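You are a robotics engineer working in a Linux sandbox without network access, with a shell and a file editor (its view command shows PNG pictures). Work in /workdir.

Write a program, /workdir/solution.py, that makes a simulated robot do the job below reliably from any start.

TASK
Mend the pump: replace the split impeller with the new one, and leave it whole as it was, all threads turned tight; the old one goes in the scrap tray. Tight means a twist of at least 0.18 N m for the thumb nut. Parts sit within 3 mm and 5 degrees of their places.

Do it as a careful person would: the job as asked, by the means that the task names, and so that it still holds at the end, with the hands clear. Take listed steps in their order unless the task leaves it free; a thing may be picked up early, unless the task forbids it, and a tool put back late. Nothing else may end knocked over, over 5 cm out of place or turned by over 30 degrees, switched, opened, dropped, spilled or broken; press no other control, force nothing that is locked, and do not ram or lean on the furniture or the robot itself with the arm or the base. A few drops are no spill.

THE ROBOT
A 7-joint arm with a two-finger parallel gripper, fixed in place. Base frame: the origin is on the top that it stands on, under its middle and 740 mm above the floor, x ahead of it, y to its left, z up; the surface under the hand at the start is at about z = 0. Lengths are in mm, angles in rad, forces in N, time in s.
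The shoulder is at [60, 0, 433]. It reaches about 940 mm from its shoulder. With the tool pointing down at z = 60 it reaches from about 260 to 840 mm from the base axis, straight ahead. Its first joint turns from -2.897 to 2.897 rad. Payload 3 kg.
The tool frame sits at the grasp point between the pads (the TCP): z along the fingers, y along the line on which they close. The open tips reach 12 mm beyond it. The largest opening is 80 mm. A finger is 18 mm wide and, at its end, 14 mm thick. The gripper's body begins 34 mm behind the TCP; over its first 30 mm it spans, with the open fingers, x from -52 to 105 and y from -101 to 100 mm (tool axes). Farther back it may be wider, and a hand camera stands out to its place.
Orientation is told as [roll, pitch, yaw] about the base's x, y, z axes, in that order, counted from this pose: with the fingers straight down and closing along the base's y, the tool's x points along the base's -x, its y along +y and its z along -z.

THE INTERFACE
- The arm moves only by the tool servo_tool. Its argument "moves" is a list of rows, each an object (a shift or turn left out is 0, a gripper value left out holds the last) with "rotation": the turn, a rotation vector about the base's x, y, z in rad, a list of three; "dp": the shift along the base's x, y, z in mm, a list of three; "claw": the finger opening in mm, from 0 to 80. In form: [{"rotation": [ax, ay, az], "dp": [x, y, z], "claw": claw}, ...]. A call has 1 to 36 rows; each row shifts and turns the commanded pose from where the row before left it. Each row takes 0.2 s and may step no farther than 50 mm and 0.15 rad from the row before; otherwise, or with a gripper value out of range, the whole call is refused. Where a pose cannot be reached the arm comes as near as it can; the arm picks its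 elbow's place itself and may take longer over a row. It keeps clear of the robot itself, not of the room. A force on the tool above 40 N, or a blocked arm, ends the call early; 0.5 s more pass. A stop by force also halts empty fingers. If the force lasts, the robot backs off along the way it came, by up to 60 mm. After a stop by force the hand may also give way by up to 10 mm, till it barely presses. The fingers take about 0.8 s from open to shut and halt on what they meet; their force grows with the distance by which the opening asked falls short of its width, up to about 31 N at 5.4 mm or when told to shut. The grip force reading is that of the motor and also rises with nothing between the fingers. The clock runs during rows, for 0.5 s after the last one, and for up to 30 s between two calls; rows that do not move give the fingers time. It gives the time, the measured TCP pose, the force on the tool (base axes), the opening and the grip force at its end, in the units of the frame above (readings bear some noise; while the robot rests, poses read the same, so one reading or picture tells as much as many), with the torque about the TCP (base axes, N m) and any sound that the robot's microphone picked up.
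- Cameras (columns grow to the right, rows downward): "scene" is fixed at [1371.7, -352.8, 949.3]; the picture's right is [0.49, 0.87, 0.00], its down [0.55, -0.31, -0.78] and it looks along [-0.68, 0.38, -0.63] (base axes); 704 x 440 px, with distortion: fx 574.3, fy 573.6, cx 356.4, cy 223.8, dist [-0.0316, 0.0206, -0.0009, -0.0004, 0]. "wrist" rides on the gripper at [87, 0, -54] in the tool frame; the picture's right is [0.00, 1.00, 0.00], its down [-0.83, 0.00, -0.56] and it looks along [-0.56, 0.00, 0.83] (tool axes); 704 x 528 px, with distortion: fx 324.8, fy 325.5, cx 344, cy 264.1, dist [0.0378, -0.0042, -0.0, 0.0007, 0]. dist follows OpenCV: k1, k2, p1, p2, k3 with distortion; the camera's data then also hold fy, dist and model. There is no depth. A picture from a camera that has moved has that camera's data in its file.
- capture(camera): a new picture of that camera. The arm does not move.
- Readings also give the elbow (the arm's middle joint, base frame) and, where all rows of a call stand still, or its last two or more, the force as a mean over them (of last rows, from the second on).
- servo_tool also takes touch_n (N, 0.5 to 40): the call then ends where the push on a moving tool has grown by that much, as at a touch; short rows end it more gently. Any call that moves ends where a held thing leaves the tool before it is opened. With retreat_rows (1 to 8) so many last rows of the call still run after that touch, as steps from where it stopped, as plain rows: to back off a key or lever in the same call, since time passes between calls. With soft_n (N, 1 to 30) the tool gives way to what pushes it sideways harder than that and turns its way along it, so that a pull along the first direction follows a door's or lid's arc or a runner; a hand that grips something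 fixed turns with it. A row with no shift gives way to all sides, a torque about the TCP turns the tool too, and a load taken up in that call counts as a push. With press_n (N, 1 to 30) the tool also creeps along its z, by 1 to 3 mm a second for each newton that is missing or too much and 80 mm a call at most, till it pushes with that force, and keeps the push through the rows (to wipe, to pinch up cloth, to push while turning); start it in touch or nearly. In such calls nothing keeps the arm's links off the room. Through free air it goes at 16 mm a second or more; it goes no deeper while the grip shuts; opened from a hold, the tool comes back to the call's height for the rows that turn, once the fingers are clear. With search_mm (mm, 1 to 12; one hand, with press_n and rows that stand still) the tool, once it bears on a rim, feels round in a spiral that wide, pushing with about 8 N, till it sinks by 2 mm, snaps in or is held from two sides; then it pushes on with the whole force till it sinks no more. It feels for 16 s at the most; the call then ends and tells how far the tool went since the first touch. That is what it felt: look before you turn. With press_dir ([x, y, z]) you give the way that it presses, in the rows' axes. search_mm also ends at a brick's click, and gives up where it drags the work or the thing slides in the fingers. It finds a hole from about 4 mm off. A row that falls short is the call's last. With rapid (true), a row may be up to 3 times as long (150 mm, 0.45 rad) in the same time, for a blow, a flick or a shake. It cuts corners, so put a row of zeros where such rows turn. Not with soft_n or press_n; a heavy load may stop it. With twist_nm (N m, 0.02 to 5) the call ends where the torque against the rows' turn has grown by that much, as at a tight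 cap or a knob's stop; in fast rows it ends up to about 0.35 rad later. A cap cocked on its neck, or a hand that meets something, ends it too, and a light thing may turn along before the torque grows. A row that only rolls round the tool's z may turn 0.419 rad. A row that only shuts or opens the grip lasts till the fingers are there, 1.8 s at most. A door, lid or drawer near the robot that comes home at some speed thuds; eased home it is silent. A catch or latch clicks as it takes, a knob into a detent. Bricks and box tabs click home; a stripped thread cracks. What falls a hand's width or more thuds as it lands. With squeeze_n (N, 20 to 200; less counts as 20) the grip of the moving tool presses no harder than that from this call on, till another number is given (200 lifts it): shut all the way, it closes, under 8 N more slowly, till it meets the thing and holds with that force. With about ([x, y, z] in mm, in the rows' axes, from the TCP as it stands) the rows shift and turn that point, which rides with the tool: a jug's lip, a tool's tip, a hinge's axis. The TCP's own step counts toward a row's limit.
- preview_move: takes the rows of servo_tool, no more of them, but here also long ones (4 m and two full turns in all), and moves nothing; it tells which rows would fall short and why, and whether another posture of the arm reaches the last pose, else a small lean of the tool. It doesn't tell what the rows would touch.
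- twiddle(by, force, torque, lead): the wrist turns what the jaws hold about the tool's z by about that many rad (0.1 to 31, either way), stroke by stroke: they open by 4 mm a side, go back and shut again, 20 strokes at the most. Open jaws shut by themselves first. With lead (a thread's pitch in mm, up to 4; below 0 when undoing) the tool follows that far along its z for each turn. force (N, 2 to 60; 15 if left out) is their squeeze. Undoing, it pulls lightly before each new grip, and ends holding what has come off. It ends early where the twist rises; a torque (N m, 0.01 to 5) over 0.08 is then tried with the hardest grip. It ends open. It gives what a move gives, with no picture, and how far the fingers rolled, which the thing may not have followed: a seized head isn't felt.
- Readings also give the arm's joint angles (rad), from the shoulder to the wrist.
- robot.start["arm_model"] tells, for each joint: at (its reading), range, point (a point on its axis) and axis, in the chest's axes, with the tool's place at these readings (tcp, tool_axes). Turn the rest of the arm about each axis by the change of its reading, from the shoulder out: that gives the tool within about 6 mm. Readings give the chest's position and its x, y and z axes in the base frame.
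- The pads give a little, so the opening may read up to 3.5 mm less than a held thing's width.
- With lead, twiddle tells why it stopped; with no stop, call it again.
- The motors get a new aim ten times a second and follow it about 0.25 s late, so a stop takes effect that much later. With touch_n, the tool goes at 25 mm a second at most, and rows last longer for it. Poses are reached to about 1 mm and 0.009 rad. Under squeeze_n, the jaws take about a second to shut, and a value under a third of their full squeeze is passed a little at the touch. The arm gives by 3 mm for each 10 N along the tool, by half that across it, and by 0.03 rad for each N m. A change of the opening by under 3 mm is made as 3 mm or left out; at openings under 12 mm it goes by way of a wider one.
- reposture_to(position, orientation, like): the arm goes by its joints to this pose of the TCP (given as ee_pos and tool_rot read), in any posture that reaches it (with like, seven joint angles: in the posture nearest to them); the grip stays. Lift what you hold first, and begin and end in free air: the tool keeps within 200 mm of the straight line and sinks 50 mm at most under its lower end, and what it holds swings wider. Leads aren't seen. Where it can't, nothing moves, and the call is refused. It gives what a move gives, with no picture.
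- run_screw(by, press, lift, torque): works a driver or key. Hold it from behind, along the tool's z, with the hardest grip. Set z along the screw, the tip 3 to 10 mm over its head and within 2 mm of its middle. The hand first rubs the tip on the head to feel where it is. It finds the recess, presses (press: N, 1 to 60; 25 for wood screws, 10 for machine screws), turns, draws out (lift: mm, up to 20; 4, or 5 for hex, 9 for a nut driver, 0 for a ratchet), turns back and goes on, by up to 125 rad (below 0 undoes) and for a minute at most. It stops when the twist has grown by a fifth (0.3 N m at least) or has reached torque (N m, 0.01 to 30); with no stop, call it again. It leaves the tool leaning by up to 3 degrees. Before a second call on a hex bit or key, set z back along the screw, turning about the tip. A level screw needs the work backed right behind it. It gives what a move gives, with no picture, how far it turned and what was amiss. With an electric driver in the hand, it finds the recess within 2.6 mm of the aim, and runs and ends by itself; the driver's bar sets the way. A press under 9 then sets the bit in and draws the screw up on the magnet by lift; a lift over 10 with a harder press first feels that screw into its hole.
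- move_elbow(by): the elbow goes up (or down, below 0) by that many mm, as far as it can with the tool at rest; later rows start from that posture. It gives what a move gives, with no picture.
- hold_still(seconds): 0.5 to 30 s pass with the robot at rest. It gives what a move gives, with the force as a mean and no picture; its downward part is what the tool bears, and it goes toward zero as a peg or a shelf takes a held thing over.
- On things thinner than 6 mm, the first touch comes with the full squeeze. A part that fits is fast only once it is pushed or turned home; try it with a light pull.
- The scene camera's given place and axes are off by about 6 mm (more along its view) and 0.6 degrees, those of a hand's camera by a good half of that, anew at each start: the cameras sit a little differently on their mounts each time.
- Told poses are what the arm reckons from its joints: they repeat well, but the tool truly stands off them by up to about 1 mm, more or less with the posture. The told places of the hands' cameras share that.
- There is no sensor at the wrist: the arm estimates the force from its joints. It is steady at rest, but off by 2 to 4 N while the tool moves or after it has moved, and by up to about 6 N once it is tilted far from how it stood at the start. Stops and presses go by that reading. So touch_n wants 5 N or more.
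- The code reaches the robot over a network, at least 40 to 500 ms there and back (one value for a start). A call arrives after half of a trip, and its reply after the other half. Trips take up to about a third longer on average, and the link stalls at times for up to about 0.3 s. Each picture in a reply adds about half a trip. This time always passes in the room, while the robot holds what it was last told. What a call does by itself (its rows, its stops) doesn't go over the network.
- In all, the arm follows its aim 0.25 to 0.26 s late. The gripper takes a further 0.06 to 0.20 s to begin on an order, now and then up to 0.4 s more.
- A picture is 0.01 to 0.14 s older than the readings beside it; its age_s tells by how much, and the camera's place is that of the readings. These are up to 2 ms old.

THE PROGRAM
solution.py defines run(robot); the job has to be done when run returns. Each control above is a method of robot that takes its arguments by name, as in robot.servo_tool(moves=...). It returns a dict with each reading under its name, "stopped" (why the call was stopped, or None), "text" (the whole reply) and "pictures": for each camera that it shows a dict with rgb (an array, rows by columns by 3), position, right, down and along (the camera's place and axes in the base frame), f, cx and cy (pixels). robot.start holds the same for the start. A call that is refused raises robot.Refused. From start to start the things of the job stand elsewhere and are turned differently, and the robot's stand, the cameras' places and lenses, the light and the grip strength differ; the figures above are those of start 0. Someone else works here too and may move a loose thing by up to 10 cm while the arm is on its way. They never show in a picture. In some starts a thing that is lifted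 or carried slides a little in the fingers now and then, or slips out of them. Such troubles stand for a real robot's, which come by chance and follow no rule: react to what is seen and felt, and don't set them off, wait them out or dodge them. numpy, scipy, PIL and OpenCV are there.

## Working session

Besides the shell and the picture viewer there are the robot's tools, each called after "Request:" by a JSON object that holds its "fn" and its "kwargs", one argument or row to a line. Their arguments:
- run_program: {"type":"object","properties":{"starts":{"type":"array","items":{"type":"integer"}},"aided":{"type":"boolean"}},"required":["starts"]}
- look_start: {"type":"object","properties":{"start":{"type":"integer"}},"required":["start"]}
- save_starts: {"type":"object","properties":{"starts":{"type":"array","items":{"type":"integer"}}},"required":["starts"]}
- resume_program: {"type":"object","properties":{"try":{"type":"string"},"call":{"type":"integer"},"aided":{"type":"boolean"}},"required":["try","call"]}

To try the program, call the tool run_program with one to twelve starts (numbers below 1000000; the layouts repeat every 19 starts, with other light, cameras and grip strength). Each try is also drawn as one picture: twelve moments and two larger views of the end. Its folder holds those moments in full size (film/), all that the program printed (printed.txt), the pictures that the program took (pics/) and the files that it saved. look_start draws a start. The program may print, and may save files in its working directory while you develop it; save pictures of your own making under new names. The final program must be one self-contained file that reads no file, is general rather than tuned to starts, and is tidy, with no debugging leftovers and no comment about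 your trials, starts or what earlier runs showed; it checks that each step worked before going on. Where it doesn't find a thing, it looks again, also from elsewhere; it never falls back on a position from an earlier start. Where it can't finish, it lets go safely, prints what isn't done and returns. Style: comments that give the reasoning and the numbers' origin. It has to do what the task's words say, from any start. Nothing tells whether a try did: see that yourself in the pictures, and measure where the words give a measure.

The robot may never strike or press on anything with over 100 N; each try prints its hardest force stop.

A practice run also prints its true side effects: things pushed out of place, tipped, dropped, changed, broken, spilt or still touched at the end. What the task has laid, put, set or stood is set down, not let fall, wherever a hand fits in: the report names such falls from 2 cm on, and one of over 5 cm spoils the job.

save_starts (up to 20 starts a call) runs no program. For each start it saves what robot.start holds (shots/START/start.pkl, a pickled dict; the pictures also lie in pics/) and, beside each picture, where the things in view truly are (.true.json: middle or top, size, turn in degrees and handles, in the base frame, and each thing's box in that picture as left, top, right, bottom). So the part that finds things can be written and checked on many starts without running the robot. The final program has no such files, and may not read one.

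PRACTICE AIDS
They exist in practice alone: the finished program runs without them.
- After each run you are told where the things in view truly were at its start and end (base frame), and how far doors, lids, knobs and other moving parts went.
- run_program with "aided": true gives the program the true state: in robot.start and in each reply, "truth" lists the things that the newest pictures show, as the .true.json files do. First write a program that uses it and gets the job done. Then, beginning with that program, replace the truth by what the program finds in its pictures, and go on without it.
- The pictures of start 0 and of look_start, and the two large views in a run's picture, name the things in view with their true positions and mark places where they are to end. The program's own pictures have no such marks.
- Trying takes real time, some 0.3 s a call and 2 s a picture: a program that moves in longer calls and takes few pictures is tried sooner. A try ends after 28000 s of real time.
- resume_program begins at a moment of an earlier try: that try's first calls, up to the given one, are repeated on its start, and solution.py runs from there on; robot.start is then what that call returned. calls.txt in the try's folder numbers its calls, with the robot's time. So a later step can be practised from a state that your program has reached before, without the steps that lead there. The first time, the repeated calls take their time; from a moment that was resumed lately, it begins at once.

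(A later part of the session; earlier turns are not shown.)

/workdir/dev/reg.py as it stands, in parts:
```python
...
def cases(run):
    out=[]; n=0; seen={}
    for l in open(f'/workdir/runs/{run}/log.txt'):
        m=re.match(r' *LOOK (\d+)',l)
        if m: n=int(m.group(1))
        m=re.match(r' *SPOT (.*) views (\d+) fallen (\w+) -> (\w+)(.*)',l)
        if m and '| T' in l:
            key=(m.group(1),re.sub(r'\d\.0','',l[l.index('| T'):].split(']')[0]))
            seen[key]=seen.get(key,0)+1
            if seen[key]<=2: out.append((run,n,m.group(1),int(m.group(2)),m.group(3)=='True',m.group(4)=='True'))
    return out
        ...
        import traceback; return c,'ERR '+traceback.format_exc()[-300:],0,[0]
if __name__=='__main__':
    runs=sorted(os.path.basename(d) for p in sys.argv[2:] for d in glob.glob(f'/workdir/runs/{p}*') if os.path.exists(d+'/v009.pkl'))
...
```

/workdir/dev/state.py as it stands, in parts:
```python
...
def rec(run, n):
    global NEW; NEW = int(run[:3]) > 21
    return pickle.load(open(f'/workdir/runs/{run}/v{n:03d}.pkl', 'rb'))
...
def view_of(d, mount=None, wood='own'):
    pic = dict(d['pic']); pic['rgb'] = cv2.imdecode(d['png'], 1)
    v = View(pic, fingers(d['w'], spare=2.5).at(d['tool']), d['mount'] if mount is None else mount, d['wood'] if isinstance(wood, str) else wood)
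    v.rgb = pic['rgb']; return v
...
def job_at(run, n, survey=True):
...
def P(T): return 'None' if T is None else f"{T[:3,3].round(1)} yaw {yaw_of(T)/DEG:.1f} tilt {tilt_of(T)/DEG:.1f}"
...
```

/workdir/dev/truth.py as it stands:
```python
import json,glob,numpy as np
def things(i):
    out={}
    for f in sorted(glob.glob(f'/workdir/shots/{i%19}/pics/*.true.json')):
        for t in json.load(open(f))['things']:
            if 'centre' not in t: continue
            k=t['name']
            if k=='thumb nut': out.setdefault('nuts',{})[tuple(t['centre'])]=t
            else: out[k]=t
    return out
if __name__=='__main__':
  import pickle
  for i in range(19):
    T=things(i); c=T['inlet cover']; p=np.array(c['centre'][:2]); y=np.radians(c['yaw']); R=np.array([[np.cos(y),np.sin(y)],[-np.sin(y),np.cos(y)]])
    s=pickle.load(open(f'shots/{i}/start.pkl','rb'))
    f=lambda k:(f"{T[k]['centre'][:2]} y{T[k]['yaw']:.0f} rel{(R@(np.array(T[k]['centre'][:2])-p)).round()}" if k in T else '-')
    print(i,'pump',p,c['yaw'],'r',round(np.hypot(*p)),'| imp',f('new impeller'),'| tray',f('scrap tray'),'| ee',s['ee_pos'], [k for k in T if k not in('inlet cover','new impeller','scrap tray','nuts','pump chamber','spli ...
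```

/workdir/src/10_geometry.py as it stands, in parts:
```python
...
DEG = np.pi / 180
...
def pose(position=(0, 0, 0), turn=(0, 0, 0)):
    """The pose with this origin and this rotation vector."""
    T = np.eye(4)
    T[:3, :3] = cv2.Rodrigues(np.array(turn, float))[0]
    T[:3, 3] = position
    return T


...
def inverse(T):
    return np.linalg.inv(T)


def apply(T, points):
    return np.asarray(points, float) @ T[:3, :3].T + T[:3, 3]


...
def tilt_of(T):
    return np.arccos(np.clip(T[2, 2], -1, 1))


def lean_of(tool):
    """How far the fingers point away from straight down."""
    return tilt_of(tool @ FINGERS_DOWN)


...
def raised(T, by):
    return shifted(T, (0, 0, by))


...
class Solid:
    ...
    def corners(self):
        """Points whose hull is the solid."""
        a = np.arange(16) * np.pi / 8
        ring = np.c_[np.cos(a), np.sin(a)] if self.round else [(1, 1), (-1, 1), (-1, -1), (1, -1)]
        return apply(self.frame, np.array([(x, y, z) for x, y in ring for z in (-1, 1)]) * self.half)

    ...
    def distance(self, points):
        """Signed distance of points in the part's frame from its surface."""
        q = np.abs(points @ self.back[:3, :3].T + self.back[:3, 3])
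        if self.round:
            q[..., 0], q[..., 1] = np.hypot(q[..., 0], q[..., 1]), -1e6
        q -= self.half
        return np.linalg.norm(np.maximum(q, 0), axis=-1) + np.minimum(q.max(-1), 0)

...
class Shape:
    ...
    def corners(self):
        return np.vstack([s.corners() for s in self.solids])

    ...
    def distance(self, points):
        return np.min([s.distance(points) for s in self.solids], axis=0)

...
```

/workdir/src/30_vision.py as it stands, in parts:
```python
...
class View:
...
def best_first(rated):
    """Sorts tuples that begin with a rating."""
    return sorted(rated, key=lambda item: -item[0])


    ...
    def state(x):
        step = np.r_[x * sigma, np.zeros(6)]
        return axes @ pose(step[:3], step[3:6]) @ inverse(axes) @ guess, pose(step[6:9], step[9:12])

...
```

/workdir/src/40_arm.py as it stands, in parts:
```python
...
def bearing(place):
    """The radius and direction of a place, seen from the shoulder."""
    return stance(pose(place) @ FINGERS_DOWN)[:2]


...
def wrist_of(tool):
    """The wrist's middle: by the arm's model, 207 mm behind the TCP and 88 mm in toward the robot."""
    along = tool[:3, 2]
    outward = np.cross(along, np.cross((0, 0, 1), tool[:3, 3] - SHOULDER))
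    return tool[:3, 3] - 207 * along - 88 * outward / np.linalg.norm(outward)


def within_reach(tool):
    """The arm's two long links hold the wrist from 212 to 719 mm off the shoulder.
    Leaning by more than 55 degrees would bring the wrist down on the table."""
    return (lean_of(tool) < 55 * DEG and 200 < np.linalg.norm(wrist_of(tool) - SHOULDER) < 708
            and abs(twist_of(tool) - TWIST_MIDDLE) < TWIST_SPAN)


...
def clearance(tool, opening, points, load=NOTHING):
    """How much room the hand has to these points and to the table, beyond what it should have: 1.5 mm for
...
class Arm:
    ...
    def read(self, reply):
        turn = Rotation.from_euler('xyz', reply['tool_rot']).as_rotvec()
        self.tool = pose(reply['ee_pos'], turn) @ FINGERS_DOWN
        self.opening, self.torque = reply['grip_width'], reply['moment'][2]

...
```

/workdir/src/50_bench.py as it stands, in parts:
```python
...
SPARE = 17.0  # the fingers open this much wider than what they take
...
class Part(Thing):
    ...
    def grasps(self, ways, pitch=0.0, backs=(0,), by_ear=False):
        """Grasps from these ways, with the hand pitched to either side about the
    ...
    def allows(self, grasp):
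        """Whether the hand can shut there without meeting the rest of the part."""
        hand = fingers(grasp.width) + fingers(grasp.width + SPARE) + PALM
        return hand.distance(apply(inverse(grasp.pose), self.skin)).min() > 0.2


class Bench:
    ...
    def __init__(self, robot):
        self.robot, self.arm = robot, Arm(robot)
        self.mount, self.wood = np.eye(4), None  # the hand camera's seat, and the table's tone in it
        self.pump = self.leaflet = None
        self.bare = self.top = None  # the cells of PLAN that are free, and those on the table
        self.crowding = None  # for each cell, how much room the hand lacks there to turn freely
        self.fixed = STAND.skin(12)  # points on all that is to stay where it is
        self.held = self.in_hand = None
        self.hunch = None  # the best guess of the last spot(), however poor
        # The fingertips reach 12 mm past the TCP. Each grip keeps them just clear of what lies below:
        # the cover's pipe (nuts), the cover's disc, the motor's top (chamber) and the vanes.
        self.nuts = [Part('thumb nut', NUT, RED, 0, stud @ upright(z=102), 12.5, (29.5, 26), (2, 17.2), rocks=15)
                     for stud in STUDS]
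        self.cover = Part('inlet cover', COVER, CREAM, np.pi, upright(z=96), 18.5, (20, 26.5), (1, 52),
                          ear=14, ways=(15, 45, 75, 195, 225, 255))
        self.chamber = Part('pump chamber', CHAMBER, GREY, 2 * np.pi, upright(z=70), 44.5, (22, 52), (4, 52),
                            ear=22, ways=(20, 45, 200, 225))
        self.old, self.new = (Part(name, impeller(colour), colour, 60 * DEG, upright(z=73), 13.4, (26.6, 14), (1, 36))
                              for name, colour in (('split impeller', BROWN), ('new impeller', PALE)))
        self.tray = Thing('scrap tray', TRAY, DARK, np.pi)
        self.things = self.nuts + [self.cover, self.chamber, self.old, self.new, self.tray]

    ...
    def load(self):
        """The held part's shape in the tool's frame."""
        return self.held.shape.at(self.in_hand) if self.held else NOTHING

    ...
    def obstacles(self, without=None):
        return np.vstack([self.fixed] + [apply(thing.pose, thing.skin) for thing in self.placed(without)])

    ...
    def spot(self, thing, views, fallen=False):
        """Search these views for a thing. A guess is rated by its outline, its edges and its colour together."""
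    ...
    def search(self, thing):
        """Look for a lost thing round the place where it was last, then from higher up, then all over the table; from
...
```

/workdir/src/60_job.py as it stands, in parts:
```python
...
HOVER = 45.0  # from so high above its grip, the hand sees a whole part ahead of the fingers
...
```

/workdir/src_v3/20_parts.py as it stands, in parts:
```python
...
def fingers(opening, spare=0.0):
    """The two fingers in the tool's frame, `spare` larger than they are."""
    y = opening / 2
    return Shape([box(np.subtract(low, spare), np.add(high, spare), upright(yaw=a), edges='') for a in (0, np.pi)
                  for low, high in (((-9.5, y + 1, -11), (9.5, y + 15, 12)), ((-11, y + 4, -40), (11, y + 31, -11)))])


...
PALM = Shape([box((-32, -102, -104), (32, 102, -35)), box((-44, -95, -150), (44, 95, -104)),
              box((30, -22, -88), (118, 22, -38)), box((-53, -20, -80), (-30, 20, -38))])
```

```bash
cd /workdir; cat src/30_vision.py
```

```text
# --------------------------------------------------------------------------
# Seeing
# --------------------------------------------------------------------------

TONE = np.float32([[1, -1, 0], [0, -1, 1], [1 / 3] * 3]).T  # from the logs of red, green and blue to a colour as told above


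class View:
    """A picture with its camera's pose and lens. `hand` is what of the robot shows in it."""

    def __init__(self, picture, hand=NOTHING, mount=np.eye(4), wood=None):
        axes = np.array([picture[key] for key in ('right', 'down', 'along')]).T
        self.camera = pose(picture['position'], Rotation.from_matrix(axes).as_rotvec()) @ mount
        self.lens = np.array([[picture['f'], 0, picture['cx']], [0, picture['fy'], picture['cy']], [0, 0, 1]])
        self.distortion = np.array(picture['dist'], float)
        rgb = picture['rgb'].astype(np.float32)
        self.size = np.array(rgb.shape[1::-1])
        self.image = cv2.GaussianBlur(rgb, (0, 0), 0.6)  # just enough to calm the grain
        self.hand, self.open = hand, ~self.silhouette(hand)
        smooth = cv2.GaussianBlur(rgb, (0, 0), 1.0)
        self.logs, self.burnt = np.log(smooth + 4), smooth > 248
        self.wood, self.likenesses = self.table_tone(wood), {}

    @property
    def eye(self):
        return self.camera[:3, 3]

    def table_tone(self, known):
        """The table is the yellowest large area within reach: start there and move to the nearest mode."""
        v, u = np.mgrid[0:self.size[1]:6, 0:self.size[0]:6].reshape(2, -1)
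        near = np.linalg.norm(self.onto(np.c_[u, v], 0), axis=1) < 1000
        tones = self.logs[v, u][near & self.open[v, u] & ~self.burnt[v, u].any(1)] @ TONE
        mode = known
        if known is None:
            mode = np.median(tones[tones[:, 1] <= np.percentile(tones[:, 1], 25)], axis=0)
        for _ in range(4):
            alike = np.linalg.norm((tones - mode)[:, :2], axis=1) < 0.06
            if alike.sum() > 200:
                mode = np.median(tones[alike], axis=0)
        return mode.astype(np.float32)

    def project(self, points, camera=None):
        q = apply(inverse(self.camera if camera is None else camera), points)
        x, y = (q[..., k] / np.maximum(q[..., 2], 1e-3) for k in (0, 1))
        k1, k2, p1, p2, k3 = self.distortion
        r = np.minimum(x * x + y * y, 3)  # the lens's polynomial holds only within the picture
        gain = 1 + r * (k1 + r * (k2 + r * k3)) + 2 * (p1 * y + p2 * x).clip(-0.1, 0.1)
        return np.stack([x * gain + p2 * r, y * gain + p1 * r], -1) * self.lens.diagonal()[:2] + self.lens[:2, 2]

    def onto(self, pixels, z):
        """Where the rays of these pixels meet the level plane at height z."""
        flat = cv2.undistortPoints(np.array(pixels, float).reshape(-1, 1, 2), self.lens, self.distortion)[:, 0]
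        rays = np.c_[flat, np.ones(len(flat))] @ self.camera[:3, :3].T
        return self.eye + rays * ((z - self.eye[2]) / np.minimum(rays[:, 2:], -1e-3))

    def sample(self, image, points):
        """The image's values at these places; NaN for those out of view or behind the hand."""
        uv = self.project(points)
        u, v = np.moveaxis(np.rint(uv.clip(0, self.size - 1)).astype(int), -1, 0)
        return np.where(((uv >= 0) & (uv <= self.size - 1)).all(-1) & self.open[v, u], image[v, u], np.nan)

    def silhouette(self, shape, rim=0):
        mask = np.zeros(self.size[::-1], np.uint8)
        for solid in shape.solids:
            corners = self.project(solid.corners()).clip(-5000, 5000)
            cv2.fillConvexPoly(mask, cv2.convexHull(np.rint(corners * 8).astype(np.int32)), 1, shift=3)
        return (cv2.dilate(mask, np.ones((2 * rim + 1, 2 * rim + 1))) if rim else mask) > 0

    def likeness(self, colour):
        """From 0 to 1, how near each pixel is to this colour. A burnt-out
        channel may really be up to a quarter brighter, if that suits the colour."""
        if colour not in self.likenesses:
            tone = self.wood + np.float32(colour[:3])
            levels = self.logs - np.float32([tone[0], 0, tone[1]])  # all three alike where the hue is right
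            logs = self.logs + self.burnt * np.minimum(levels.max(2, keepdims=True) - levels, 0.22)
            off = np.square((logs @ TONE - tone) / np.float32(colour[3:4] + colour[3:]))
            self.likenesses[colour] = np.exp(-np.square(off.sum(2)))
        return self.likenesses[colour]

    def edges_near(self, pixels, normals, reach):
        """For each pixel: how far along its normal the likeliest edge within `reach` lies, and its contrast."""
        steps = np.arange(-reach - 1, reach + 1.01, 0.5)
        profile = 0
        for side in (-1, 0, 1):  # averaged over three lines side by side
            at = (pixels + side * normals[:, ::-1] * (-1, 1))[:, None] + steps[:, None] * normals[:, None]
            profile = profile + cv2.remap(self.image, at.astype(np.float32), None, cv2.INTER_LINEAR) / 3
        slope = np.linalg.norm(profile[:, 2:] - profile[:, :-2], axis=2)
        before, here, after, steps = slope[:, :-2], slope[:, 1:-1], slope[:, 2:], steps[2:-2]
        merit = (here >= before) * (here >= after) * np.sqrt(here) * np.exp(-(steps / reach) ** 2)
        best = np.arange(len(pixels)), merit.argmax(1)
        a, b, c = before[best], here[best], after[best]
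        return steps[best[1]] + 0.25 * (a - c) / np.minimum(a - 2 * b + c, -1e-6), b * (merit[best] > 0)

    def match_edges(self, shape, others, reach):
        """The shape's visible edge points, with their normals in the picture, their offsets to the
        picture's edges, and a weight from 0 (grain) to 1 (a clear edge)."""
        points, tangents = shape.curves(self.eye)
        pixels = self.project(points)
        along = self.project(points + 0.1 * tangents) - pixels
        length = np.linalg.norm(along, axis=1)
        keep = ((pixels > 5) & (pixels < self.size - 6)).all(1) & (length > 0.3 * np.median(length))
        keep[keep] = ~(shape + others + self.hand).hides(self.eye, points[keep])
        if not keep.any():
            return np.zeros((0, 3)), np.zeros((0, 2)), np.zeros(0), np.zeros(0)
        normals = along[keep, ::-1] * (1, -1) / length[keep, None]
        offsets, contrast = self.edges_near(pixels[keep], normals, reach)
        return points[keep], normals, offsets, np.clip((contrast - 2.5) / 6, 0, 1)


def best_first(rated):
    """Sorts tuples that begin with a rating."""
    return sorted(rated, key=lambda item: -item[0])


def fit(shape, guess, spread, views, others=NOTHING, reaches=(8, 5, 3, 2, 1.5), axes=None, mount_spread=None):
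    """Move a shape from `guess` till its edges lie on the pictures' edges.

    `spread` is how far off the guess may be: three shifts and three turns, along the base's axes or those
    of the pose `axes`. `reaches` is how many pixels each round looks for edges. With `mount_spread` the
    camera's seat on the hand is fitted as well. Returns the pose, the share of its edges that were
    found, and the seat's error."""
    axes = pose(guess[:3, 3]) if axes is None else axes
    sigma = np.r_[spread, [] if mount_spread is None else mount_spread]
    x = np.zeros(len(sigma))  # the unknowns, in units of their spreads

    def state(x):
        step = np.r_[x * sigma, np.zeros(6)]
        return axes @ pose(step[:3], step[3:6]) @ inverse(axes) @ guess, pose(step[6:9], step[9:12])

    cameras = [view.camera for view in views]
    for reach in reaches:
        (T, mount), slopes, offsets, weights = state(x), [], [], []
        nearby = [state(x + 1e-3 * unit) for unit in np.eye(len(x))]
        for view, camera in zip(views, cameras):
            view.camera = camera @ mount
            points, normals, offset, weight = view.match_edges(shape.at(T), others, reach)
            own, pixels = apply(inverse(T), points), view.project(points)
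            slopes.append(np.stack([((view.project(apply(U, own), camera @ m) - pixels) * normals).sum(1) / 1e-3
                                    for U, m in nearby], 1))
            offsets.append(offset)
            weights.append(weight)
            view.camera = camera
        J, offsets, weights = np.vstack(slopes), np.concatenate(offsets), np.concatenate(weights)
        step = np.zeros(len(x))
        for _ in range(6):  # reweighted least squares: edges of other things get little say
            w = weights / (1 + (3 * (J @ step - offsets) / reach) ** 2) ** 2
            step = np.linalg.solve((J.T * w) @ J + np.eye(len(x)), (J.T * w) @ offsets - x)
        x += step
    T, mount = state(x)
    found = (weights * (np.abs(J @ step - offsets) < 0.9)).sum() / max(len(weights), 40)
    return T, found, mount


def colour_match(shape, views, others=NOTHING):
    """From 0 to 1, how well the visible faces have the shape's colours; each colour counts alike."""
    scores = []
    for colour in {solid.colour for solid in shape.solids} - {None}:
        points = Shape([solid for solid in shape.solids if solid.colour == colour]).skin(6)
        values = np.array([view.sample(view.likeness(colour), points) for view in views])
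        values[np.array([(shape + others).hides(view.eye, points) for view in views])] = np.nan
        scores.append(np.nansum(values) / max(np.isfinite(values).sum(), 5))
    return np.prod(scores) ** (1 / len(scores))


def pump_guesses(views):
    """Poses at which the whole pump may stand, best first: wherever two red spots are as far apart as
    its two knobs. The leaflet shows such spots too, so each guess is rated by the pump's colours."""
    guesses = []
    for view in views:
        _, _, stats, centres = cv2.connectedComponentsWithStats((view.likeness(RED) > 0.5).astype(np.uint8))
        spots = view.onto(centres, 124)[:, :2]  # the height of the red of a seated nut
        area = stats[:, 4] * (np.linalg.norm(view.onto(centres, 124) - view.eye, axis=1) / view.lens[0, 0]) ** 2
        spots = spots[(area > 150) & (area < 1500) & (np.linalg.norm(spots, axis=1) < 1000)]  # a nut shows 400 to 700 mm^2
        for a in spots:
            for b in spots:
                if abs(np.linalg.norm(a - b) - 80) < 16:
                    guesses.append(upright(*(a + b) / 2, yaw=np.arctan2(*(a - b)[::-1]) - 45 * DEG))
    return best_first((colour_match(WHOLE_PUMP.at(T), views), T) for T in guesses)


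CELL = 5.0
PLAN = np.stack(np.meshgrid(*2 * [np.arange(-950, 951, CELL)], 0.0), -1)[:, :, 0]  # the table, as far as the arm reaches


def footprint(points):
    """The cells of PLAN that lie under these points."""
    cells = np.zeros(PLAN.shape[:2], bool)
    cells[tuple(np.rint((points[:, 1::-1] - PLAN[0, 0, :2]) / CELL).astype(int).clip(0, len(PLAN) - 1).T)] = True
    return cells


def looks_of(colour, points, views, known):
    """Per view, how near each place looks to the colour; NaN where it is out of sight or behind a known thing."""
    return np.array([view.sample(np.where(view.silhouette(known, 3), np.nan, view.likeness(colour)), points)
                     for view in views])


def bare_table(views):
    """The cells of PLAN that show wood from at least one side, and the whole top, which is their hull."""
    patches, _ = ndimage.label(ndimage.binary_opening((looks_of(WOOD, PLAN, views, NOTHING) > 0.5).any(0)))
    bare = patches == 1 + np.bincount(patches.ravel(), minlength=2)[1:].argmax()
    top = np.zeros(bare.shape, np.uint8)
    if bare.any():
        cv2.fillConvexPoly(top, cv2.convexHull(cv2.findNonZero(bare.astype(np.uint8))), 1)
    return bare, ndimage.binary_erosion(top, iterations=3)


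def clutter(views, known):
    """Points on whatever else stands on the table. Each cell that never shows wood is built
    up as long as no view sees the table through it."""
    looks = looks_of(WOOD, PLAN, views, known)
    standing = ndimage.binary_opening((looks <= 0.5).any(0) & ~(looks > 0.5).any(0), np.ones((3, 3)))
    points = []
    for z in np.arange(15.0, 300, 15):
        below = standing.copy()
        standing[below] = ~(looks_of(WOOD, PLAN[below] + (0, 0, z), views, known) > 0.5).any(0)
        points.append(PLAN[below & ~ndimage.binary_erosion(standing, border_value=1)] + (0, 0, z))
    return np.vstack(points)


def find_leaflet(views, bare, top):
    """The leaflet's pose, or None. Its lower edge has bare table before it and none behind it;
    its whole outline then has wood just outside and none just inside."""
    x, y = np.meshgrid(*2 * [np.arange(-43, 44) * CELL])
    guesses = []
    for yaw in np.arange(0, 360, 3) * DEG:
        u, v = np.abs(x * np.cos(yaw) + y * np.sin(yaw)), y * np.cos(yaw) - x * np.sin(yaw)
        strips = (bare, (u < 210) & (abs(v + 9) < 7)), (top & ~bare, (u < 210) & (abs(v - 13) < 11))
        score = sum(cv2.filter2D(np.float32(cells), -1, strip / strip.sum()) for cells, strip in strips)
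        guesses.append((score.max(), upright(*PLAN[np.unravel_index(score.argmax(), score.shape)], yaw)))
    rims = [np.vstack([P[::4] for P, _ in outline([(-u, -v), (u, -v), (u, 299 + v), (-u, 299 + v)], 0)])
            for u, v in ((213, 3), (207, -3))]
    for _, T in best_first(guesses)[:10]:
        for steps in ((12, 3, 0.015), (3, 1.5, 0.004)):
            near = [T @ upright(u, v, 0, yaw) for u, v, yaw in np.mgrid[-8:9, -4:5, -3:4].reshape(3, -1).T * steps]
            outside, inside = (looks_of(WOOD, np.array([apply(U @ LEAFLET_CARD, rim) for U in near]), views, NOTHING)
                               for rim in rims)
            T = near[np.nansum(outside - 2 * inside, axis=(0, 2)).argmax()]
        T, found, _ = fit(LEAFLET, T, (3, 3, 1, 0.01, 0.01, 0.01), views, reaches=(6, 6, 4, 3, 2))
        if found > 0.5 and colour_match(LEAFLET.at(T), views) > 0.4:
            return T
    return None


def slide_over(view, shape, evidence):
    """Slide the shape's outline over a picture of evidence for it. Returns how well it fills
    the best place near by (inside less around, up to 1), and by how many pixels it has to move."""
    inside = view.silhouette(shape).astype(np.uint8)
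    u, v, w, h = cv2.boundingRect(inside)
    if w * h < 30:
        return 0.0, np.zeros(2)
    rim, play = 2 + (w + h) // 20, (w + h) // 5
    inside = np.pad(inside[v:v + h, u:u + w], rim)
    around = cv2.dilate(inside, np.ones((2 * rim + 1, 2 * rim + 1))) - inside
    window = cv2.warpAffine(evidence, np.float32([[1, 0, rim + play - u], [0, 1, rim + play - v]]),
                            (w + 2 * (rim + play), h + 2 * (rim + play)), flags=cv2.INTER_NEAREST, borderValue=np.nan)
    pattern = np.float32(inside / inside.sum() - around / around.sum())
    _, score, _, at = cv2.minMaxLoc(cv2.matchTemplate(np.nan_to_num(window, nan=0.4), pattern, cv2.TM_CCORR))
    return score, np.subtract(at, play)


def meet(views, pixels, z, spread):
    """The point that these pixels show, if it lies within about `spread` of height z."""
    at, above = (np.array([view.onto(pixel, z + up)[0] for view, pixel in zip(views, pixels)]) for up in (0, 1))
    slope = above - at
    apart, spreading = at - at.mean(0), slope - slope.mean(0)
    rise = -(apart * spreading).sum() / ((spreading ** 2).sum() + (2 / spread) ** 2)  # a ray is good to 2 mm
    return (at + rise * slope).mean(0)


def try_outline(thing, T, spread, evidence):
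    """Shift a pose to where its outline best fills the pictures of evidence, one for each view: (score, pose)."""
    shape, middle = thing.shape.at(T), apply(T, thing.middle)
    scores, moves = zip(*(slide_over(view, shape, picture) for view, picture in evidence.items()))
    pixels = [view.project(middle) + move for view, move in zip(evidence, moves)]
    return np.mean(scores), shifted(T, meet(list(evidence), pixels, middle[2], spread) - middle)


def refine_outline(thing, guess, spread, evidence):
    """Turn a guess about its middle by ever smaller steps, as long as its outline gains."""
    for step in np.array([10, 10, 5, 5]) * DEG:
        for turn in np.vstack([np.eye(3), -np.eye(3)]) * step:
            T = guess[1] @ pose(thing.middle, turn) @ pose(-thing.middle)
            guess = best_first([guess, try_outline(thing, T, spread, evidence)])[0]
    return guess


def outline_guesses(thing, lies, spread, area, views, known, blind):
    """Where in `area` a thing may be, if it has about one of the poses `lies` but for a shift: (score, pose), best first.

    Its colour speaks for it; so, if less, does all that is neither wood nor a `known` thing; and what `blind` covers
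    tells nothing. Blobs of its size are picked on the plan, and tried with its outline in the views that show them best."""
    evidence = {view: np.maximum(view.likeness(thing.colour), 0.7 * (1 - view.likeness(WOOD)) * ~view.silhouette(known, 3))
                for view in views}
    for view in views:
        evidence[view][view.silhouette(blind, 3) | ~view.open] = np.nan
    level = PLAN + (0, 0, apply(lies[0], thing.middle)[2])
    looks = np.array([view.sample(evidence[view], level) for view in views])
    plan = np.nansum(looks, axis=0) / np.maximum(np.isfinite(looks).sum(0), 1)
    blobs = np.subtract(*(ndimage.gaussian_filter(plan, share * thing.radius / CELL) for share in (0.5, 1.1)))
    peaks = np.argwhere((blobs == ndimage.maximum_filter(blobs, 7)) & (blobs > 0.06) & area)
    guesses = []
    for cell in sorted(map(tuple, peaks), key=lambda cell: -blobs[cell])[:6]:
        square = level[cell] + np.mgrid[-1:2, -1:2, :1].reshape(3, -1).T * thing.radius
        shown = {view: np.isfinite(view.sample(evidence[view], square)).sum() for view in views}
        ranked = sorted(views, key=lambda view: (-shown[view], np.linalg.norm(view.eye - level[cell])))
        best = {view: evidence[view] for view in ranked[:3] if shown[view] >= shown[ranked[0]] - 2}
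        here = best_first(try_outline(thing, shifted(lie, PLAN[cell]), spread, best) for lie in lies)[:6]
        if here[0][0] > 0.2 and colour_match(thing.shape.at(here[0][1]), views, known) > 0.08:
            flat = np.sin(tilt_of(lies[0])) < 0.01
            guesses += here if flat else [refine_outline(thing, guess, spread, best) for guess in here[:4]]
    return best_first(guess for guess in guesses if guess[0] > 0.2)
```

```bash
cd /workdir; cat src/90_dev.py; cat dev/state.py; cat dev/sub.py; cat dev/mkresume.py; ls runs | tail -30
```

```text
# ======================= DEVELOPMENT LOGGING ONLY =======================
import pickle, time, traceback, functools
_L = open('log.txt', 'w'); _S = dict(depth=0, n=0, truth=[], job=None, calls=0, time=0)
np.set_printoptions(precision=2, suppress=True, linewidth=250)
def _log(*a): print('  ' * _S['depth'] + ' '.join(str(x) for x in a), file=_L, flush=True)
def _p(T): return 'None' if T is None else f"{T[:3,3].round(1)} yaw {yaw_of(T)/DEG:.1f} tilt {tilt_of(T)/DEG:.1f}"
def _short(a):
    if isinstance(a, Thing): return a.name
    if isinstance(a, Grasp): return f'{_p(a.pose)} w {a.width}'
    if isinstance(a, np.ndarray) and a.shape == (4, 4): return _p(a)
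    if isinstance(a, (float, np.floating)): return f'{a:.2f}'
    if isinstance(a, (list, tuple)): return '(' + ','.join(_short(x) for x in a[:3]) + ')' if len(a) < 4 else f'[{len(a)}]'
    if isinstance(a, (int, str, bool, np.bool_, type(None))): return str(a)
    return '.'
def _trace(cls, name, quiet=False):
    f = getattr(cls, name)
    @functools.wraps(f)
    def g(self, *a, **k):
        if not quiet: _log(f'{name}({", ".join(_short(x) for x in a)}) call {_S["calls"]} t {_S["time"]}')
        _S['depth'] += 1
        try: r = f(self, *a, **k)
        except Trouble as e:
            if not getattr(e, 'told', 0): _log('!! TROUBLE', e); e.told = 1; print('!', name, str(e)[:75])
            raise
        finally: _S['depth'] -= 1
        if quiet: _log(f'{name}({", ".join(_short(x) for x in a[:1])}) ->', _short(r))
        return r
    setattr(cls, name, g)
for _n in 'survey search reach pick carry let_go set_down park scrap offer check_home seat unscrew screw_on tighten take_off throw_out put_on back_off inspect leave'.split(): _trace(Job, _n)
for _n in 'stroke match choose_goal choose_grasp swing calibrate is_clear'.split(): _trace(Job, _n, True)
_fit = fit
def fit(shape, guess, spread, views, *a, **k):
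    r = _fit(shape, guess, spread, views, *a, **k)
    if not _S.get('finding'): _log(f'~fit {r[1]:.2f} moved {(r[0]-guess)[:3,3].round(1)} {(turn_of(r[0]@inverse(guess))/DEG).round(1)}')
    return r
_spot = Bench.spot
def _spot2(self, thing, views, fallen=False):
    _S['finding'] = 1; t = time.process_time(); r = _spot(self, thing, views, fallen); _S['finding'] = 0
    _log(f'SPOT {thing.name} views {len(views)} fallen {fallen} ->', r, _p(thing.pose) if r else '', f'cpu {time.process_time()-t:.1f}',
         *[f"| T {x['centre']} yaw {x['yaw']} tilt {x.get('tilt')}" for x in _S['truth'] or [] if x['name'] == thing.name and 'centre' in x]); return r
Bench.spot = _spot2
_look = Bench.look
def _look2(self, *a):
    v = _look(self, *a); _S['n'] += 1
    pic = dict(_S['pic']); ok, png = cv2.imencode('.png', pic.pop('rgb'))
    pickle.dump(dict(pic=pic, png=png, tool=self.arm.tool, w=self.arm.opening, mount=self.mount, wood=self.wood, truth=_S['truth'], pump=self.pump, leaflet=self.leaflet,
                     things=[(t.name, t.pose, t.lost) for t in self.things], held=self.things.index(self.held) if self.held else None, in_hand=self.in_hand), open(f'v{_S["n"]:03d}.pkl', 'wb'))
    tcp = self.arm.tool[:3, 3]
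    near = sorted([t for t in _S['truth'] or [] if 'centre' in t], key=lambda t: np.linalg.norm(np.array(t['centre']) - tcp))[:1]
    _log(f'LOOK {_S["n"]} (call {_S["calls"]})', *[f"T: {t['name']} {t['centre'][:2]} z {t.get('foot_top_z')} yaw {t['yaw']} tilt {t.get('tilt')}" for t in near])
    return v
Bench.look = _look2
_held = Bench.sight_held
def _held2(self, view):
    a = self.in_hand; r = _held(self, view); b = self.in_hand
    _log('IN HAND', b[:3, 3].round(1), 'change', (b - a)[:3, 3].round(1), (turn_of(b @ inverse(a)) / DEG).round(1)); return r
Bench.sight_held = _held2
DROPS = 0
MODE = 'right'
_follow = Arm.follow
_rng = np.random.default_rng()
_travel = Bench.travel
def _travel2(self, goal):
    _S['job'] = self; _S['armed'] = bool(self.held) and _S.get('drops', 0) < DROPS and _rng.random() < 0.3
    try: return _travel(self, goal)
    finally: _S['armed'] = False
def _follow2(self, *legs, stride=40.0):
    if _S.get('armed') and len(legs) >= 3:
        _S['armed'] = False; _S['drops'] = _S.get('drops', 0) + 1
        poses = [self.tool] + [p for leg in legs for p in leg]; rows = rows_along(poses, stride)
        k = int(_rng.integers(1, len(rows) + 1)); self.run(rows[:k] + [STILL, STILL])
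        self.run([{'claw': self.opening + 6}]); self.run([{'claw': 0}, STILL, STILL, STILL])
        _log('TEST DROP', _S['job'].held.name, 'at', self.tool[:3, 3]); print('TEST DROP', _S['job'].held.name, self.tool[:3, 3].round())
        raise Trouble('test drop')
    return _follow(self, *legs, stride=stride)
Bench.travel, Arm.follow = _travel2, _follow2
class _Robot:
    def __init__(self, robot): self.r, self.start, self.Refused = robot, robot.start, robot.Refused
    def __getattr__(self, name):
        def f(**k):
            o = getattr(self.r, name)(**k); _S['calls'] += 1
            if name == 'capture': _S['pic'] = o['pictures'][k['camera']]; _S['truth'] = o.get('truth'); return o
            if name == 'preview_move': _log('preview', o['text'][:100].replace('\n', ' ')); return o
            _S['time'] = o['time']; rows = k.get('moves', [])
            d = sum((np.array(r.get('dp', (0, 0, 0)), float) for r in rows), np.zeros(3))
            extra = [l for l in o['text'].split('\n') if l.startswith(('out of reach', 'heard', 'stopped')) or ':' not in l or 'search' in l or 'felt' in l]
            _log(f'>{_S["calls"]}', name if name != 'servo_tool' else '', len(rows), d.round(1), {a: b for a, b in k.items() if a != 'moves'} or '', '->', o['ee_pos'], o['tool_rot'], 'w', o['grip_width'], 'F', o['contact_force'], 'Mz', o['moment'][2],
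                 'q3', o['joint angles'][2], 'q7', o['joint angles'][6], *['## ' + e[:150] for e in extra])
            return o
        return f
_run = run
def _right_test(robot):
    job = Job(robot); job.survey(); nut = job.nuts[0]
    job.persist(job.take_off, nut)
    def hold(part):
        if job.held is part: job.park(part)
        for _ in range(4):
            job.take(part)
            if lean_of(job.in_hand) < 5 * DEG: return
            job.park(part)
        raise Trouble('no straight hold')
    for part in (nut, nut, job.new, nut):
        job.persist(hold, part)
        try:
            a = _rng.uniform(0, 6.28); place = job.pump[:3, 3] + _rng.uniform(30, 120) * np.array([np.cos(a), np.sin(a), 0])
            job.travel(tool_at(*job.station(place), 175, twist_of(job.arm.tool)))
            job.arm.run([{'claw': job.arm.opening + 6}]); job.arm.run([{'claw': 0}, STILL, STILL, STILL])
        except Trouble: pass
        _log('TEST DROP', part.name); job.back_off(part); job.search(part); print('DROP', part.name, _p(part.pose))
    job.persist(hold, job.new); job.park(job.new); job.persist(hold, nut); job.park(nut); print('righted'); job.leave()
if MODE == 'right': _run = _right_test
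def run(robot):
    t = time.process_time()
    try: _run(_Robot(robot))
    except Exception: _log(traceback.format_exc()); print(traceback.format_exc()[-600:])
    _log('cpu', time.process_time() - t)
exec(open('/workdir/dev/load.py').read())
import pickle, glob
np.set_printoptions(precision=2, suppress=True, linewidth=200)
NEW = False
def rec(run, n):
    global NEW; NEW = int(run[:3]) > 21
    return pickle.load(open(f'/workdir/runs/{run}/v{n:03d}.pkl', 'rb'))
def count(run): return len(glob.glob(f'/workdir/runs/{run}/v*.pkl'))
def view_of(d, mount=None, wood='own'):
    pic = dict(d['pic']); pic['rgb'] = cv2.imdecode(d['png'], 1)
    v = View(pic, fingers(d['w'], spare=2.5).at(d['tool']), d['mount'] if mount is None else mount, d['wood'] if isinstance(wood, str) else wood)
    v.rgb = pic['rgb']; return v
class _FakeRobot:
    start = dict(tool_rot=[0, 0, 0], ee_pos=[500, 0, 300], grip_width=80, moment=[0, 0, 0], **{'joint angles': [0] * 7})
def set_state(job, d):
    job.arm.tool, job.arm.opening, job.mount, job.wood, job.pump, job.leaflet = d['tool'], d['w'], d['mount'], d['wood'], d['pump'], d['leaflet']
    for t, (_, p, o) in zip(job.things, d['things']): t.pose, t.lost = p, (o if d.get('v2', True) and NEW else p is None)
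    job.held = None if d['held'] is None else job.things[d['held']]; job.in_hand = d['in_hand']
def job_at(run, n, survey=True):
    job = Job(_FakeRobot())
    if survey:
        first = next(k for k in range(9, 40) if rec(run, k)['things'][0][1] is not None)
        d = rec(run, first); set_state(job, d)
        views = job.views = [view_of(rec(run, k), d['mount']) for k in range(first - 8, first)]
        job.map_table(views)
        job.clutter = clutter(views, job.known() + STAND + ARM_FOOT)
        job.top &= ~ndimage.binary_dilation(footprint(job.clutter[job.clutter[:, 2] > 20]), iterations=2)
        job.fixed = np.vstack([job.fixed, job.clutter, MOTOR.at(job.pump).skin(4)] + ([] if job.leaflet is None else [LEAFLET.at(job.leaflet).skin(7)]))
    set_state(job, rec(run, n)); return job
def P(T): return 'None' if T is None else f"{T[:3,3].round(1)} yaw {yaw_of(T)/DEG:.1f} tilt {tilt_of(T)/DEG:.1f}"
def draw(view, shape=None, others=NOTHING, at=None, size=90, scale=4):
    img = view.rgb; c = view.size // 2 if at is None else view.project(np.array(at, float)).astype(int)
    M = np.float32([[scale, 0, scale * (size - c[0])], [0, scale, scale * (size - c[1])]])
    out = cv2.warpAffine(img, M, (2 * size * scale, 2 * size * scale), flags=cv2.INTER_CUBIC)
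    if shape is not None:
        pts, _ = shape.curves(view.eye); pts = pts[~(shape + others + view.hand).hides(view.eye, pts)]
        for u, v in view.project(pts): cv2.circle(out, (int(round(scale * (u - c[0] + size))), int(round(scale * (v - c[1] + size)))), 1, (0, 255, 0), -1)
    return out
def save(imgs, cols=None):
    cols = cols or len(imgs); imgs = imgs + [imgs[0] * 0] * (-len(imgs) % cols)
    cv2.imwrite('/workdir/dev/m.png', np.vstack([np.hstack(imgs[k:k + cols]) for k in range(0, len(imgs), cols)])[..., ::-1])
def sub(p, *pairs):
    s=open(p).read()
    for a,b in pairs:
        assert s.count(a)==1,(p,a,s.count(a))
        s=s.replace(a,b)
    open(p,'w').write(s)
"""mkresume.py run n 'statements' : solution.py that restores the state of LOOK n and runs statements with job."""
import sys, zlib, base64, re
exec(open('/workdir/dev/state.py').read())
run_, n = sys.argv[1], int(sys.argv[2]); job = job_at(run_, n)
st = dict(mount=job.mount, wood=job.wood, pump=job.pump, leaflet=job.leaflet, bare=job.bare, top=job.top, crowding=job.crowding.astype(np.float32), fixed=job.fixed.astype(np.float32), in_hand=job.in_hand)
st = dict(st=st, things=[(t.pose, t.lost) for t in job.things], held=job.things.index(job.held) if job.held else None)
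blob = base64.b64encode(zlib.compress(pickle.dumps(st))).decode()
src = ''.join(open(f).read() for f in sorted(glob.glob('/workdir/src/*.py')))
src += f'''
import zlib, base64
def _run(robot):
    job = Job(robot); d = pickle.loads(zlib.decompress(base64.b64decode({blob!r})))
    job.__dict__.update(d['st'])
    for t, (p, l) in zip(job.things, d['things']): t.pose, t.lost = p, l
    job.held = None if d['held'] is None else job.things[d['held']]
    if job.held: job.width = job.held.head[1]
    exec({sys.argv[3]!r}, globals(), dict(job=job, arm=job.arm, robot=robot))
'''
open('/workdir/solution.py', 'w').write(src)
print(re.search(rf'LOOK {n} \(call (\d+)\)', open(f'/workdir/runs/{run_}/log.txt').read()).group(0), len(src))
026_start47
026_start48
026_start49
026_start50
026_start52
026_start53
027_start54
027_start55
027_start56
027_start57
027_start58
027_start59
027_start60
027_start61
027_start62
027_start63
027_start64
027_start65
033_start107
033_start115
033_start136
033_start157
033_start163
033_start166
033_start168
033_start174
033_start179
033_start180
033_start55
033_start56
```

```bash
cd /workdir; cat dev/load.py; cat > dev/stuck.py <<'EOF'
exec(open('/workdir/dev/state.py').read())
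import re, sys
CASES = [('033_start55', 42), ('033_start56', 35), ('033_start166', 18), ('033_start115', 52), ('033_start179', 22), ('033_start107', 44), ('033_start157', 52), ('033_start180', 18), ('033_start163', 48)]
def load_case(run, n):
    job = job_at(run, n)
    log = open(f'/workdir/runs/{run}/log.txt').read()
    tail = log[log.index(f'LOOK {n} ('):]
    name = re.search(r'no room to take the ([a-z ]+)', tail).group(1).strip()
    part = job.nuts[0] if name == 'thumb nut' else job.new
    views = [view_of(rec(run, k)) for k in range(n - 3, n + 1)]
    part.lost = True
    ok = job.spot(part, views, fallen=True)
    return job, part, views, ok
if __name__ == '__main__':
    import pickle
    out = {}
    for run, n in CASES:
        job, part, views, ok = load_case(run, n)
        print(run, n, part.name, ok, P(part.pose), 'in pump frame', P(inverse(job.pump) @ part.pose), 'bearing', bearing(part.pose[:3, 3]))
        out[run] = part.pose
    pickle.dump(out, open('/workdir/dev/stuck.pkl', 'wb'))
EOF
time python3 dev/stuck.py
```

```text
import sys,glob,pickle,json,time
sys.path.insert(0,'/workdir/dev')
for _f in sorted(glob.glob('/workdir/src/[1-8]*.py')): exec(compile(open(_f).read(),_f,'exec'))
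from truth import things
np.set_printoptions(precision=2,suppress=True,linewidth=200)
def tool_of(r): return pose(r['ee_pos'],Rotation.from_euler('xyz',r['tool_rot']).as_rotvec())@FINGERS_DOWN
def true_pose(t): return upright(*t['centre'][:2],yaw=t['yaw']*DEG)
def survey_files(): return sorted(glob.glob('/workdir/runs/01[456]_start*/survey.pkl'),key=lambda f:int(f.split('start')[1].split('/')[0])%19)
def load_survey(f,mount=np.eye(4)):
    d=pickle.load(open(f,'rb')); n=int(f.split('start')[1].split('/')[0]); T={}
    for l in d['log']:
        for t in l['truth']:
            if 'centre' in t: T[t['name']]=t
    return n,d,[View(l['pic'],fingers(l['w'],2.5).at(l['tool']),mount) for l in d['log']],T
033_start55 42 thumb nut True [105.  440.    9.2] yaw 0.0 tilt 0.0 in pump frame [-11.1  50.6   9.3] yaw -89.7 tilt 0.0 bearing [442.26   1.47]
033_start56 35 thumb nut False [401.4 139.4   9.7] yaw -150.7 tilt 0.0 in pump frame [-48.6  -5.    9.7] yaw -150.3 tilt 0.0 bearing [368.8    0.39]
033_start166 18 thumb nut True [499.7 212.3   8.6] yaw 178.9 tilt 77.9 in pump frame [-0.8 67.5  8.8] yaw 179.0 tilt 77.9 bearing [488.26   0.45]
033_start115 52 new impeller True [222.2 530.6   9.9] yaw -32.0 tilt 0.0 in pump frame [69.3 27.   9.9] yaw 57.8 tilt 0.0 bearing [554.84   1.27]
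033_start179 22 thumb nut True [674.2 -46.7  12.3] yaw -138.9 tilt 89.6 in pump frame [ 174.3 -241.6   12.8] yaw -138.8 tilt 89.6 bearing [615.98  -0.08]
033_start107 44 new impeller True [385.5  58.2   9.3] yaw 31.2 tilt 0.0 in pump frame [-64.6 -36.5   9.6] yaw 30.8 tilt 0.0 bearing [330.64   0.18]
033_start157 52 new impeller True [281.5 467.    0.3] yaw 45.1 tilt 0.0 in pump frame [-20.4  85.3  -0. ] yaw 0.4 tilt 0.0 bearing [516.89   1.13]
033_start180 18 thumb nut True [489.9 323.3  34.5] yaw -109.4 tilt 153.2 in pump frame [ 38.9 128.4  34.6] yaw -109.3 tilt 153.2 bearing [537.95   0.64]
033_start163 48 thumb nut False [706.7 -35.7  13.1] yaw -43.2 tilt 92.1 in pump frame [ 256.4 -180.8   13.4] yaw -43.3 tilt 92.1 bearing [647.64  -0.06]
real	1m27.290s
user	1m26.580s
sys	0m0.812s
```

```bash
cd /workdir; cat > dev/stuck2.py <<'EOF'
exec(open('/workdir/dev/stuck.py').read().split("if __name__")[0])
poses = pickle.load(open('/workdir/dev/stuck.pkl', 'rb'))
def terms(tool, opening, points):
    near = points[np.abs(points - tool[:3, 3]).max(1) < 330]
    own = np.vstack([apply(inverse(tool), near), [0, 0, 500]])
    tips, wrist = fingers(opening), wrist_of(tool)
    low_tips, low_body = (apply(tool, shape.corners())[:, 2].min() for shape in (tips, PALM))
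    k = PALM.distance(own).argmin(); j = tips.distance(own).argmin()
    return f'tips {tips.distance(own).min():.1f}@{near[j].round()} lowtips {low_tips:.1f} lowbody {low_body:.1f} palm {PALM.distance(own).min():.1f}@{near[k].round()} own {own[k].round()} wrist {np.linalg.norm(near - wrist, axis=1).min() - 100:.0f} {wrist[2]-65:.0f}'
jobs = {}
for run, n in CASES:
    job = job_at(run, n)
    log = open(f'/workdir/runs/{run}/log.txt').read()
    name = re.search(r'no room to take the ([a-z ]+)', log[log.index(f'LOOK {n} ('):]).group(1).strip()
    part = job.nuts[0] if name == 'thumb nut' else job.new
    part.pose, part.lost = poses[run], False
    points, tilt = job.obstacles(part), tilt_of(part.pose)
    jobs[run] = (points, part.pose, name, job.pump)
    rated = []
    for pitch in np.arange(0, 181, 5) * DEG:
        if abs(pitch - tilt) < 55 * DEG:
            for g in part.grasps(range(0, 360, 10), pitch, (0, 3, 6) if tilt > 45 * DEG else (0,)):
                tool = part.pose @ g.pose
                if within_reach(tool):
                    rated.append((min(clearance(raised(tool, up), g.width + SPARE, points) for up in (0, HOVER / 2)), pitch / DEG, g, tool))
    print(run, name, 'pump', P(job.pump), 'part', P(part.pose))
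    k = 0
    for room, pitch, g, tool in best_first(rated):
        ok = part.allows(g)
        if ok or k == 0:
            print(f'   room {room:.1f} pitch {pitch:.0f} lean {lean_of(tool)/DEG:.0f} allowed {ok}', terms(tool, g.width + SPARE, points))
            k += 1
            if k > 2: break
pickle.dump(jobs, open('/workdir/dev/stuckjobs.pkl', 'wb'))
EOF
time python3 dev/stuck2.py
```

```text
033_start55 thumb nut pump [155.7 450.8  -0. ] yaw 89.7 tilt 0.0 part [105.  440.    9.2] yaw 0.0 tilt 0.0
   room -18.2 pitch 20 lean 20 allowed True tips -2.4@[130. 415.  36.] lowtips 26.7 lowbody 36.6 palm -9.2@[130. 445. 102.] own [-44.  -8. -49.] wrist 18 152
   room -19.9 pitch 15 lean 15 allowed True tips -2.1@[130. 415.  36.] lowtips 26.7 lowbody 47.0 palm -10.9@[130. 453.  99.] own [-42.  -1. -49.] wrist 35 162
   room -20.0 pitch 5 lean 5 allowed True tips 3.1@[124. 414.  25.] lowtips 26.7 lowbody 67.1 palm -11.0@[136. 460. 102.] own [-41.   8. -59.] wrist 59 177
033_start56 thumb nut pump [450.  144.1  -0. ] yaw -0.4 tilt 0.0 part [401.4 139.4   9.7] yaw -150.7 tilt 0.0
   room -16.9 pitch 30 lean 30 allowed True tips -0.6@[414. 169.  40.] lowtips 27.2 lowbody 16.2 palm -5.2@[420. 124. 105.] own [-47. -15. -46.] wrist 4 115
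   room -18.8 pitch 25 lean 25 allowed True tips -1.4@[414. 169.  36.] lowtips 27.2 lowbody 26.6 palm -7.3@[414. 127. 123.] own [-46. -13. -68.] wrist 23 130
   room -19.9 pitch 20 lean 20 allowed True tips -0.5@[414. 169.  36.] lowtips 27.2 lowbody 37.0 palm -10.9@[424. 146. 102.] own [-42.   7. -49.] wrist 43 143
033_start166 thumb nut pump [500.4 144.8  -0.3] yaw -0.1 tilt 0.0 part [499.7 212.3   8.6] yaw 178.9 tilt 77.9
   room -30.3 pitch 60 lean 25 allowed True tips -6.1@[464. 184.   9.] lowtips -4.8 lowbody 9.9 palm -19.0@[447. 277.  96.] own [ 12.  83. -57.] wrist 37 105
   room -30.5 pitch 65 lean 23 allowed True tips -6.1@[474. 239.  29.] lowtips -4.3 lowbody 13.2 palm -18.2@[454. 277.  96.] own [ 11.  84. -54.] wrist 25 115
   room -30.8 pitch 65 lean 23 allowed True tips -6.1@[474. 239.  29.] lowtips -4.3 lowbody 13.2 palm -21.8@[531. 178.  96.] own [ 83.  -0. -63.] wrist 25 115
033_start115 new impeller pump [194.9 599.8   0. ] yaw -89.8 tilt 0.0 part [222.2 530.6   9.9] yaw -32.0 tilt 0.0
   room -23.3 pitch 5 lean 5 allowed True tips 8.3@[202. 550.  76.] lowtips 24.5 lowbody 69.3 palm -14.3@[203. 550.  88.] own [-18.  16. -53.] wrist 38 185
   room -23.7 pitch 45 lean 45 allowed True tips 3.5@[225. 505.  45.] lowtips 24.5 lowbody 29.1 palm -14.7@[215. 515. 120.] own [ 45.   2. -69.] wrist 10 60
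   room -23.8 pitch 5 lean 5 allowed True tips 5.4@[215. 515.  30.] lowtips 24.5 lowbody 69.3 palm -14.8@[215. 515.  90.] own [ 17.  12. -51.] wrist 38 185
033_start179 thumb nut pump [500.3 195.2  -0.5] yaw -0.1 tilt 0.0 part [674.2 -46.7  12.3] yaw -138.9 tilt 89.6
   room -7.5 pitch 60 lean 30 allowed True tips 26.3@[670. -45.  15.] lowtips 0.7 lowbody 23.4 palm 3.5@[670. -45.  75.] own [ 55.   5. -34.] wrist 1 102
   room -10.3 pitch 65 lean 25 allowed True tips 26.2@[670. -45.  15.] lowtips 1.2 lowbody 29.3 palm -1.3@[670. -45.  75.] own [ 51.   5. -39.] wrist 20 117
   room -10.3 pitch 65 lean 25 allowed True tips 26.2@[670. -45.  15.] lowtips 1.2 lowbody 2.1 palm -1.3@[670. -45.  75.] own [-51.  -5. -39.] wrist 20 117
033_start107 new impeller pump [449.8  95.2  -0.3] yaw 0.5 tilt 0.0 part [385.5  58.2   9.3] yaw 31.2 tilt 0.0
   room -10.4 pitch 35 lean 35 allowed True tips 5.7@[414.  70.  35.] lowtips 23.9 lowbody 2.6 palm 2.6@[413.  69. 102.] own [-51. -23. -40.] wrist 34 116
   room -10.5 pitch 30 lean 30 allowed True tips 6.5@[414.  70.  35.] lowtips 23.9 lowbody 12.9 palm 0.5@[409.  64. 123.] own [-54. -20. -66.] wrist 45 130
   room -11.0 pitch 35 lean 35 allowed True tips 12.1@[413.  64.  25.] lowtips 23.9 lowbody 2.6 palm 0.3@[414.  62. 102.] own [-53. -20. -39.] wrist 1 103
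033_start157 new impeller pump [356.1 420.8   0.4] yaw 44.7 tilt 0.0 part [281.5 467.    0.3] yaw 45.1 tilt 0.0
   room -12.8 pitch 5 lean 5 allowed True tips 12.3@[320. 463.   9.] lowtips 14.9 lowbody 59.8 palm -1.7@[178. 452.  66.] own [-27. 100. -41.] wrist 50 174
   room -14.2 pitch 10 lean 10 allowed True tips 12.6@[320. 463.   9.] lowtips 14.9 lowbody 56.6 palm -5.2@[182. 458.  66.] own [-27.  94. -43.] wrist 38 177
   room -14.3 pitch 0 lean 0 allowed True tips 12.2@[320. 463.   9.] lowtips 14.9 lowbody 61.9 palm -5.3@[325. 414.  70.] own [ 67. -16. -43.] wrist 41 169
033_start180 thumb nut pump [450.7 195.   -0. ] yaw -0.1 tilt 0.0 part [489.9 323.3  34.5] yaw -109.4 tilt 153.2
   room -9.0 pitch 160 lean 13 allowed True tips 9.9@[474. 363.  30.] lowtips 19.2 lowbody 48.0 palm -0.0@[453. 406.  96.] own [-32.  97. -35.] wrist 15 171
   room -9.5 pitch 160 lean 13 allowed True tips 8.2@[474. 363.  30.] lowtips 16.3 lowbody 45.0 palm -0.5@[453. 406.  96.] own [-32.  97. -38.] wrist 12 168
   room -9.8 pitch 160 lean 13 allowed True tips 6.5@[473. 360.  24.] lowtips 13.3 lowbody 42.1 palm -0.8@[453. 402.  90.] own [-28.  93. -36.] wrist 10 166
033_start163 thumb nut pump [450.1 144.9  -0.3] yaw 0.1 tilt 0.0 part [706.7 -35.7  13.1] yaw -43.2 tilt 92.1
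   room -8.4 pitch 65 lean 27 allowed True tips 40.4@[640. -95.  30.] lowtips 2.3 lowbody 27.0 palm 0.6@[620. -95.  60.] own [ 26. 102. -34.] wrist 18 105
   room -9.7 pitch 65 lean 27 allowed True tips 39.7@[640. -95.  30.] lowtips -0.4 lowbody 24.3 palm -0.7@[625. -95.  60.] own [ 30.  98. -36.] wrist 18 102
   room -9.9 pitch 70 lean 22 allowed True tips 39.4@[640. -95.  30.] lowtips 2.8 lowbody 32.8 palm -0.9@[625. -95.  75.] own [ 31.  99. -49.] wrist 37 118
real	3m5.050s
user	3m4.458s
sys	0m0.350s
```

```bash
cd /workdir; ls runs | cut -c1-3 | uniq -c | tr '\n' ' '; echo; grep -h "## stopped" runs/02[1-7]*/log.txt runs/033*/log.txt | sed 's/.*## stopped//' | sed 's/[0-9.]\+/N/g' | sort | uniq -c | sort -rn | head
```

```text
      1 002       1 003       1 004       1 005       1 006       1 007       1 008       1 009       1 010       1 011       1 012       1 013       2 014       9 015       8 016       1 017       1 018      12 019       1 020       1 021       4 022       1 023      12 024       1 025      12 026      12 027      12 033 
     93  in row N: the force on the tool changed by as much as was asked; the commanded pose now lies on the row's line, as far along as the tool got
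     16  in row N: the force on the tool passed its limit at N N (the readings are from after the stop); the commanded pose is now the measured one
     10  in row N: the held thing left the tool; the commanded pose is now the measured one
```

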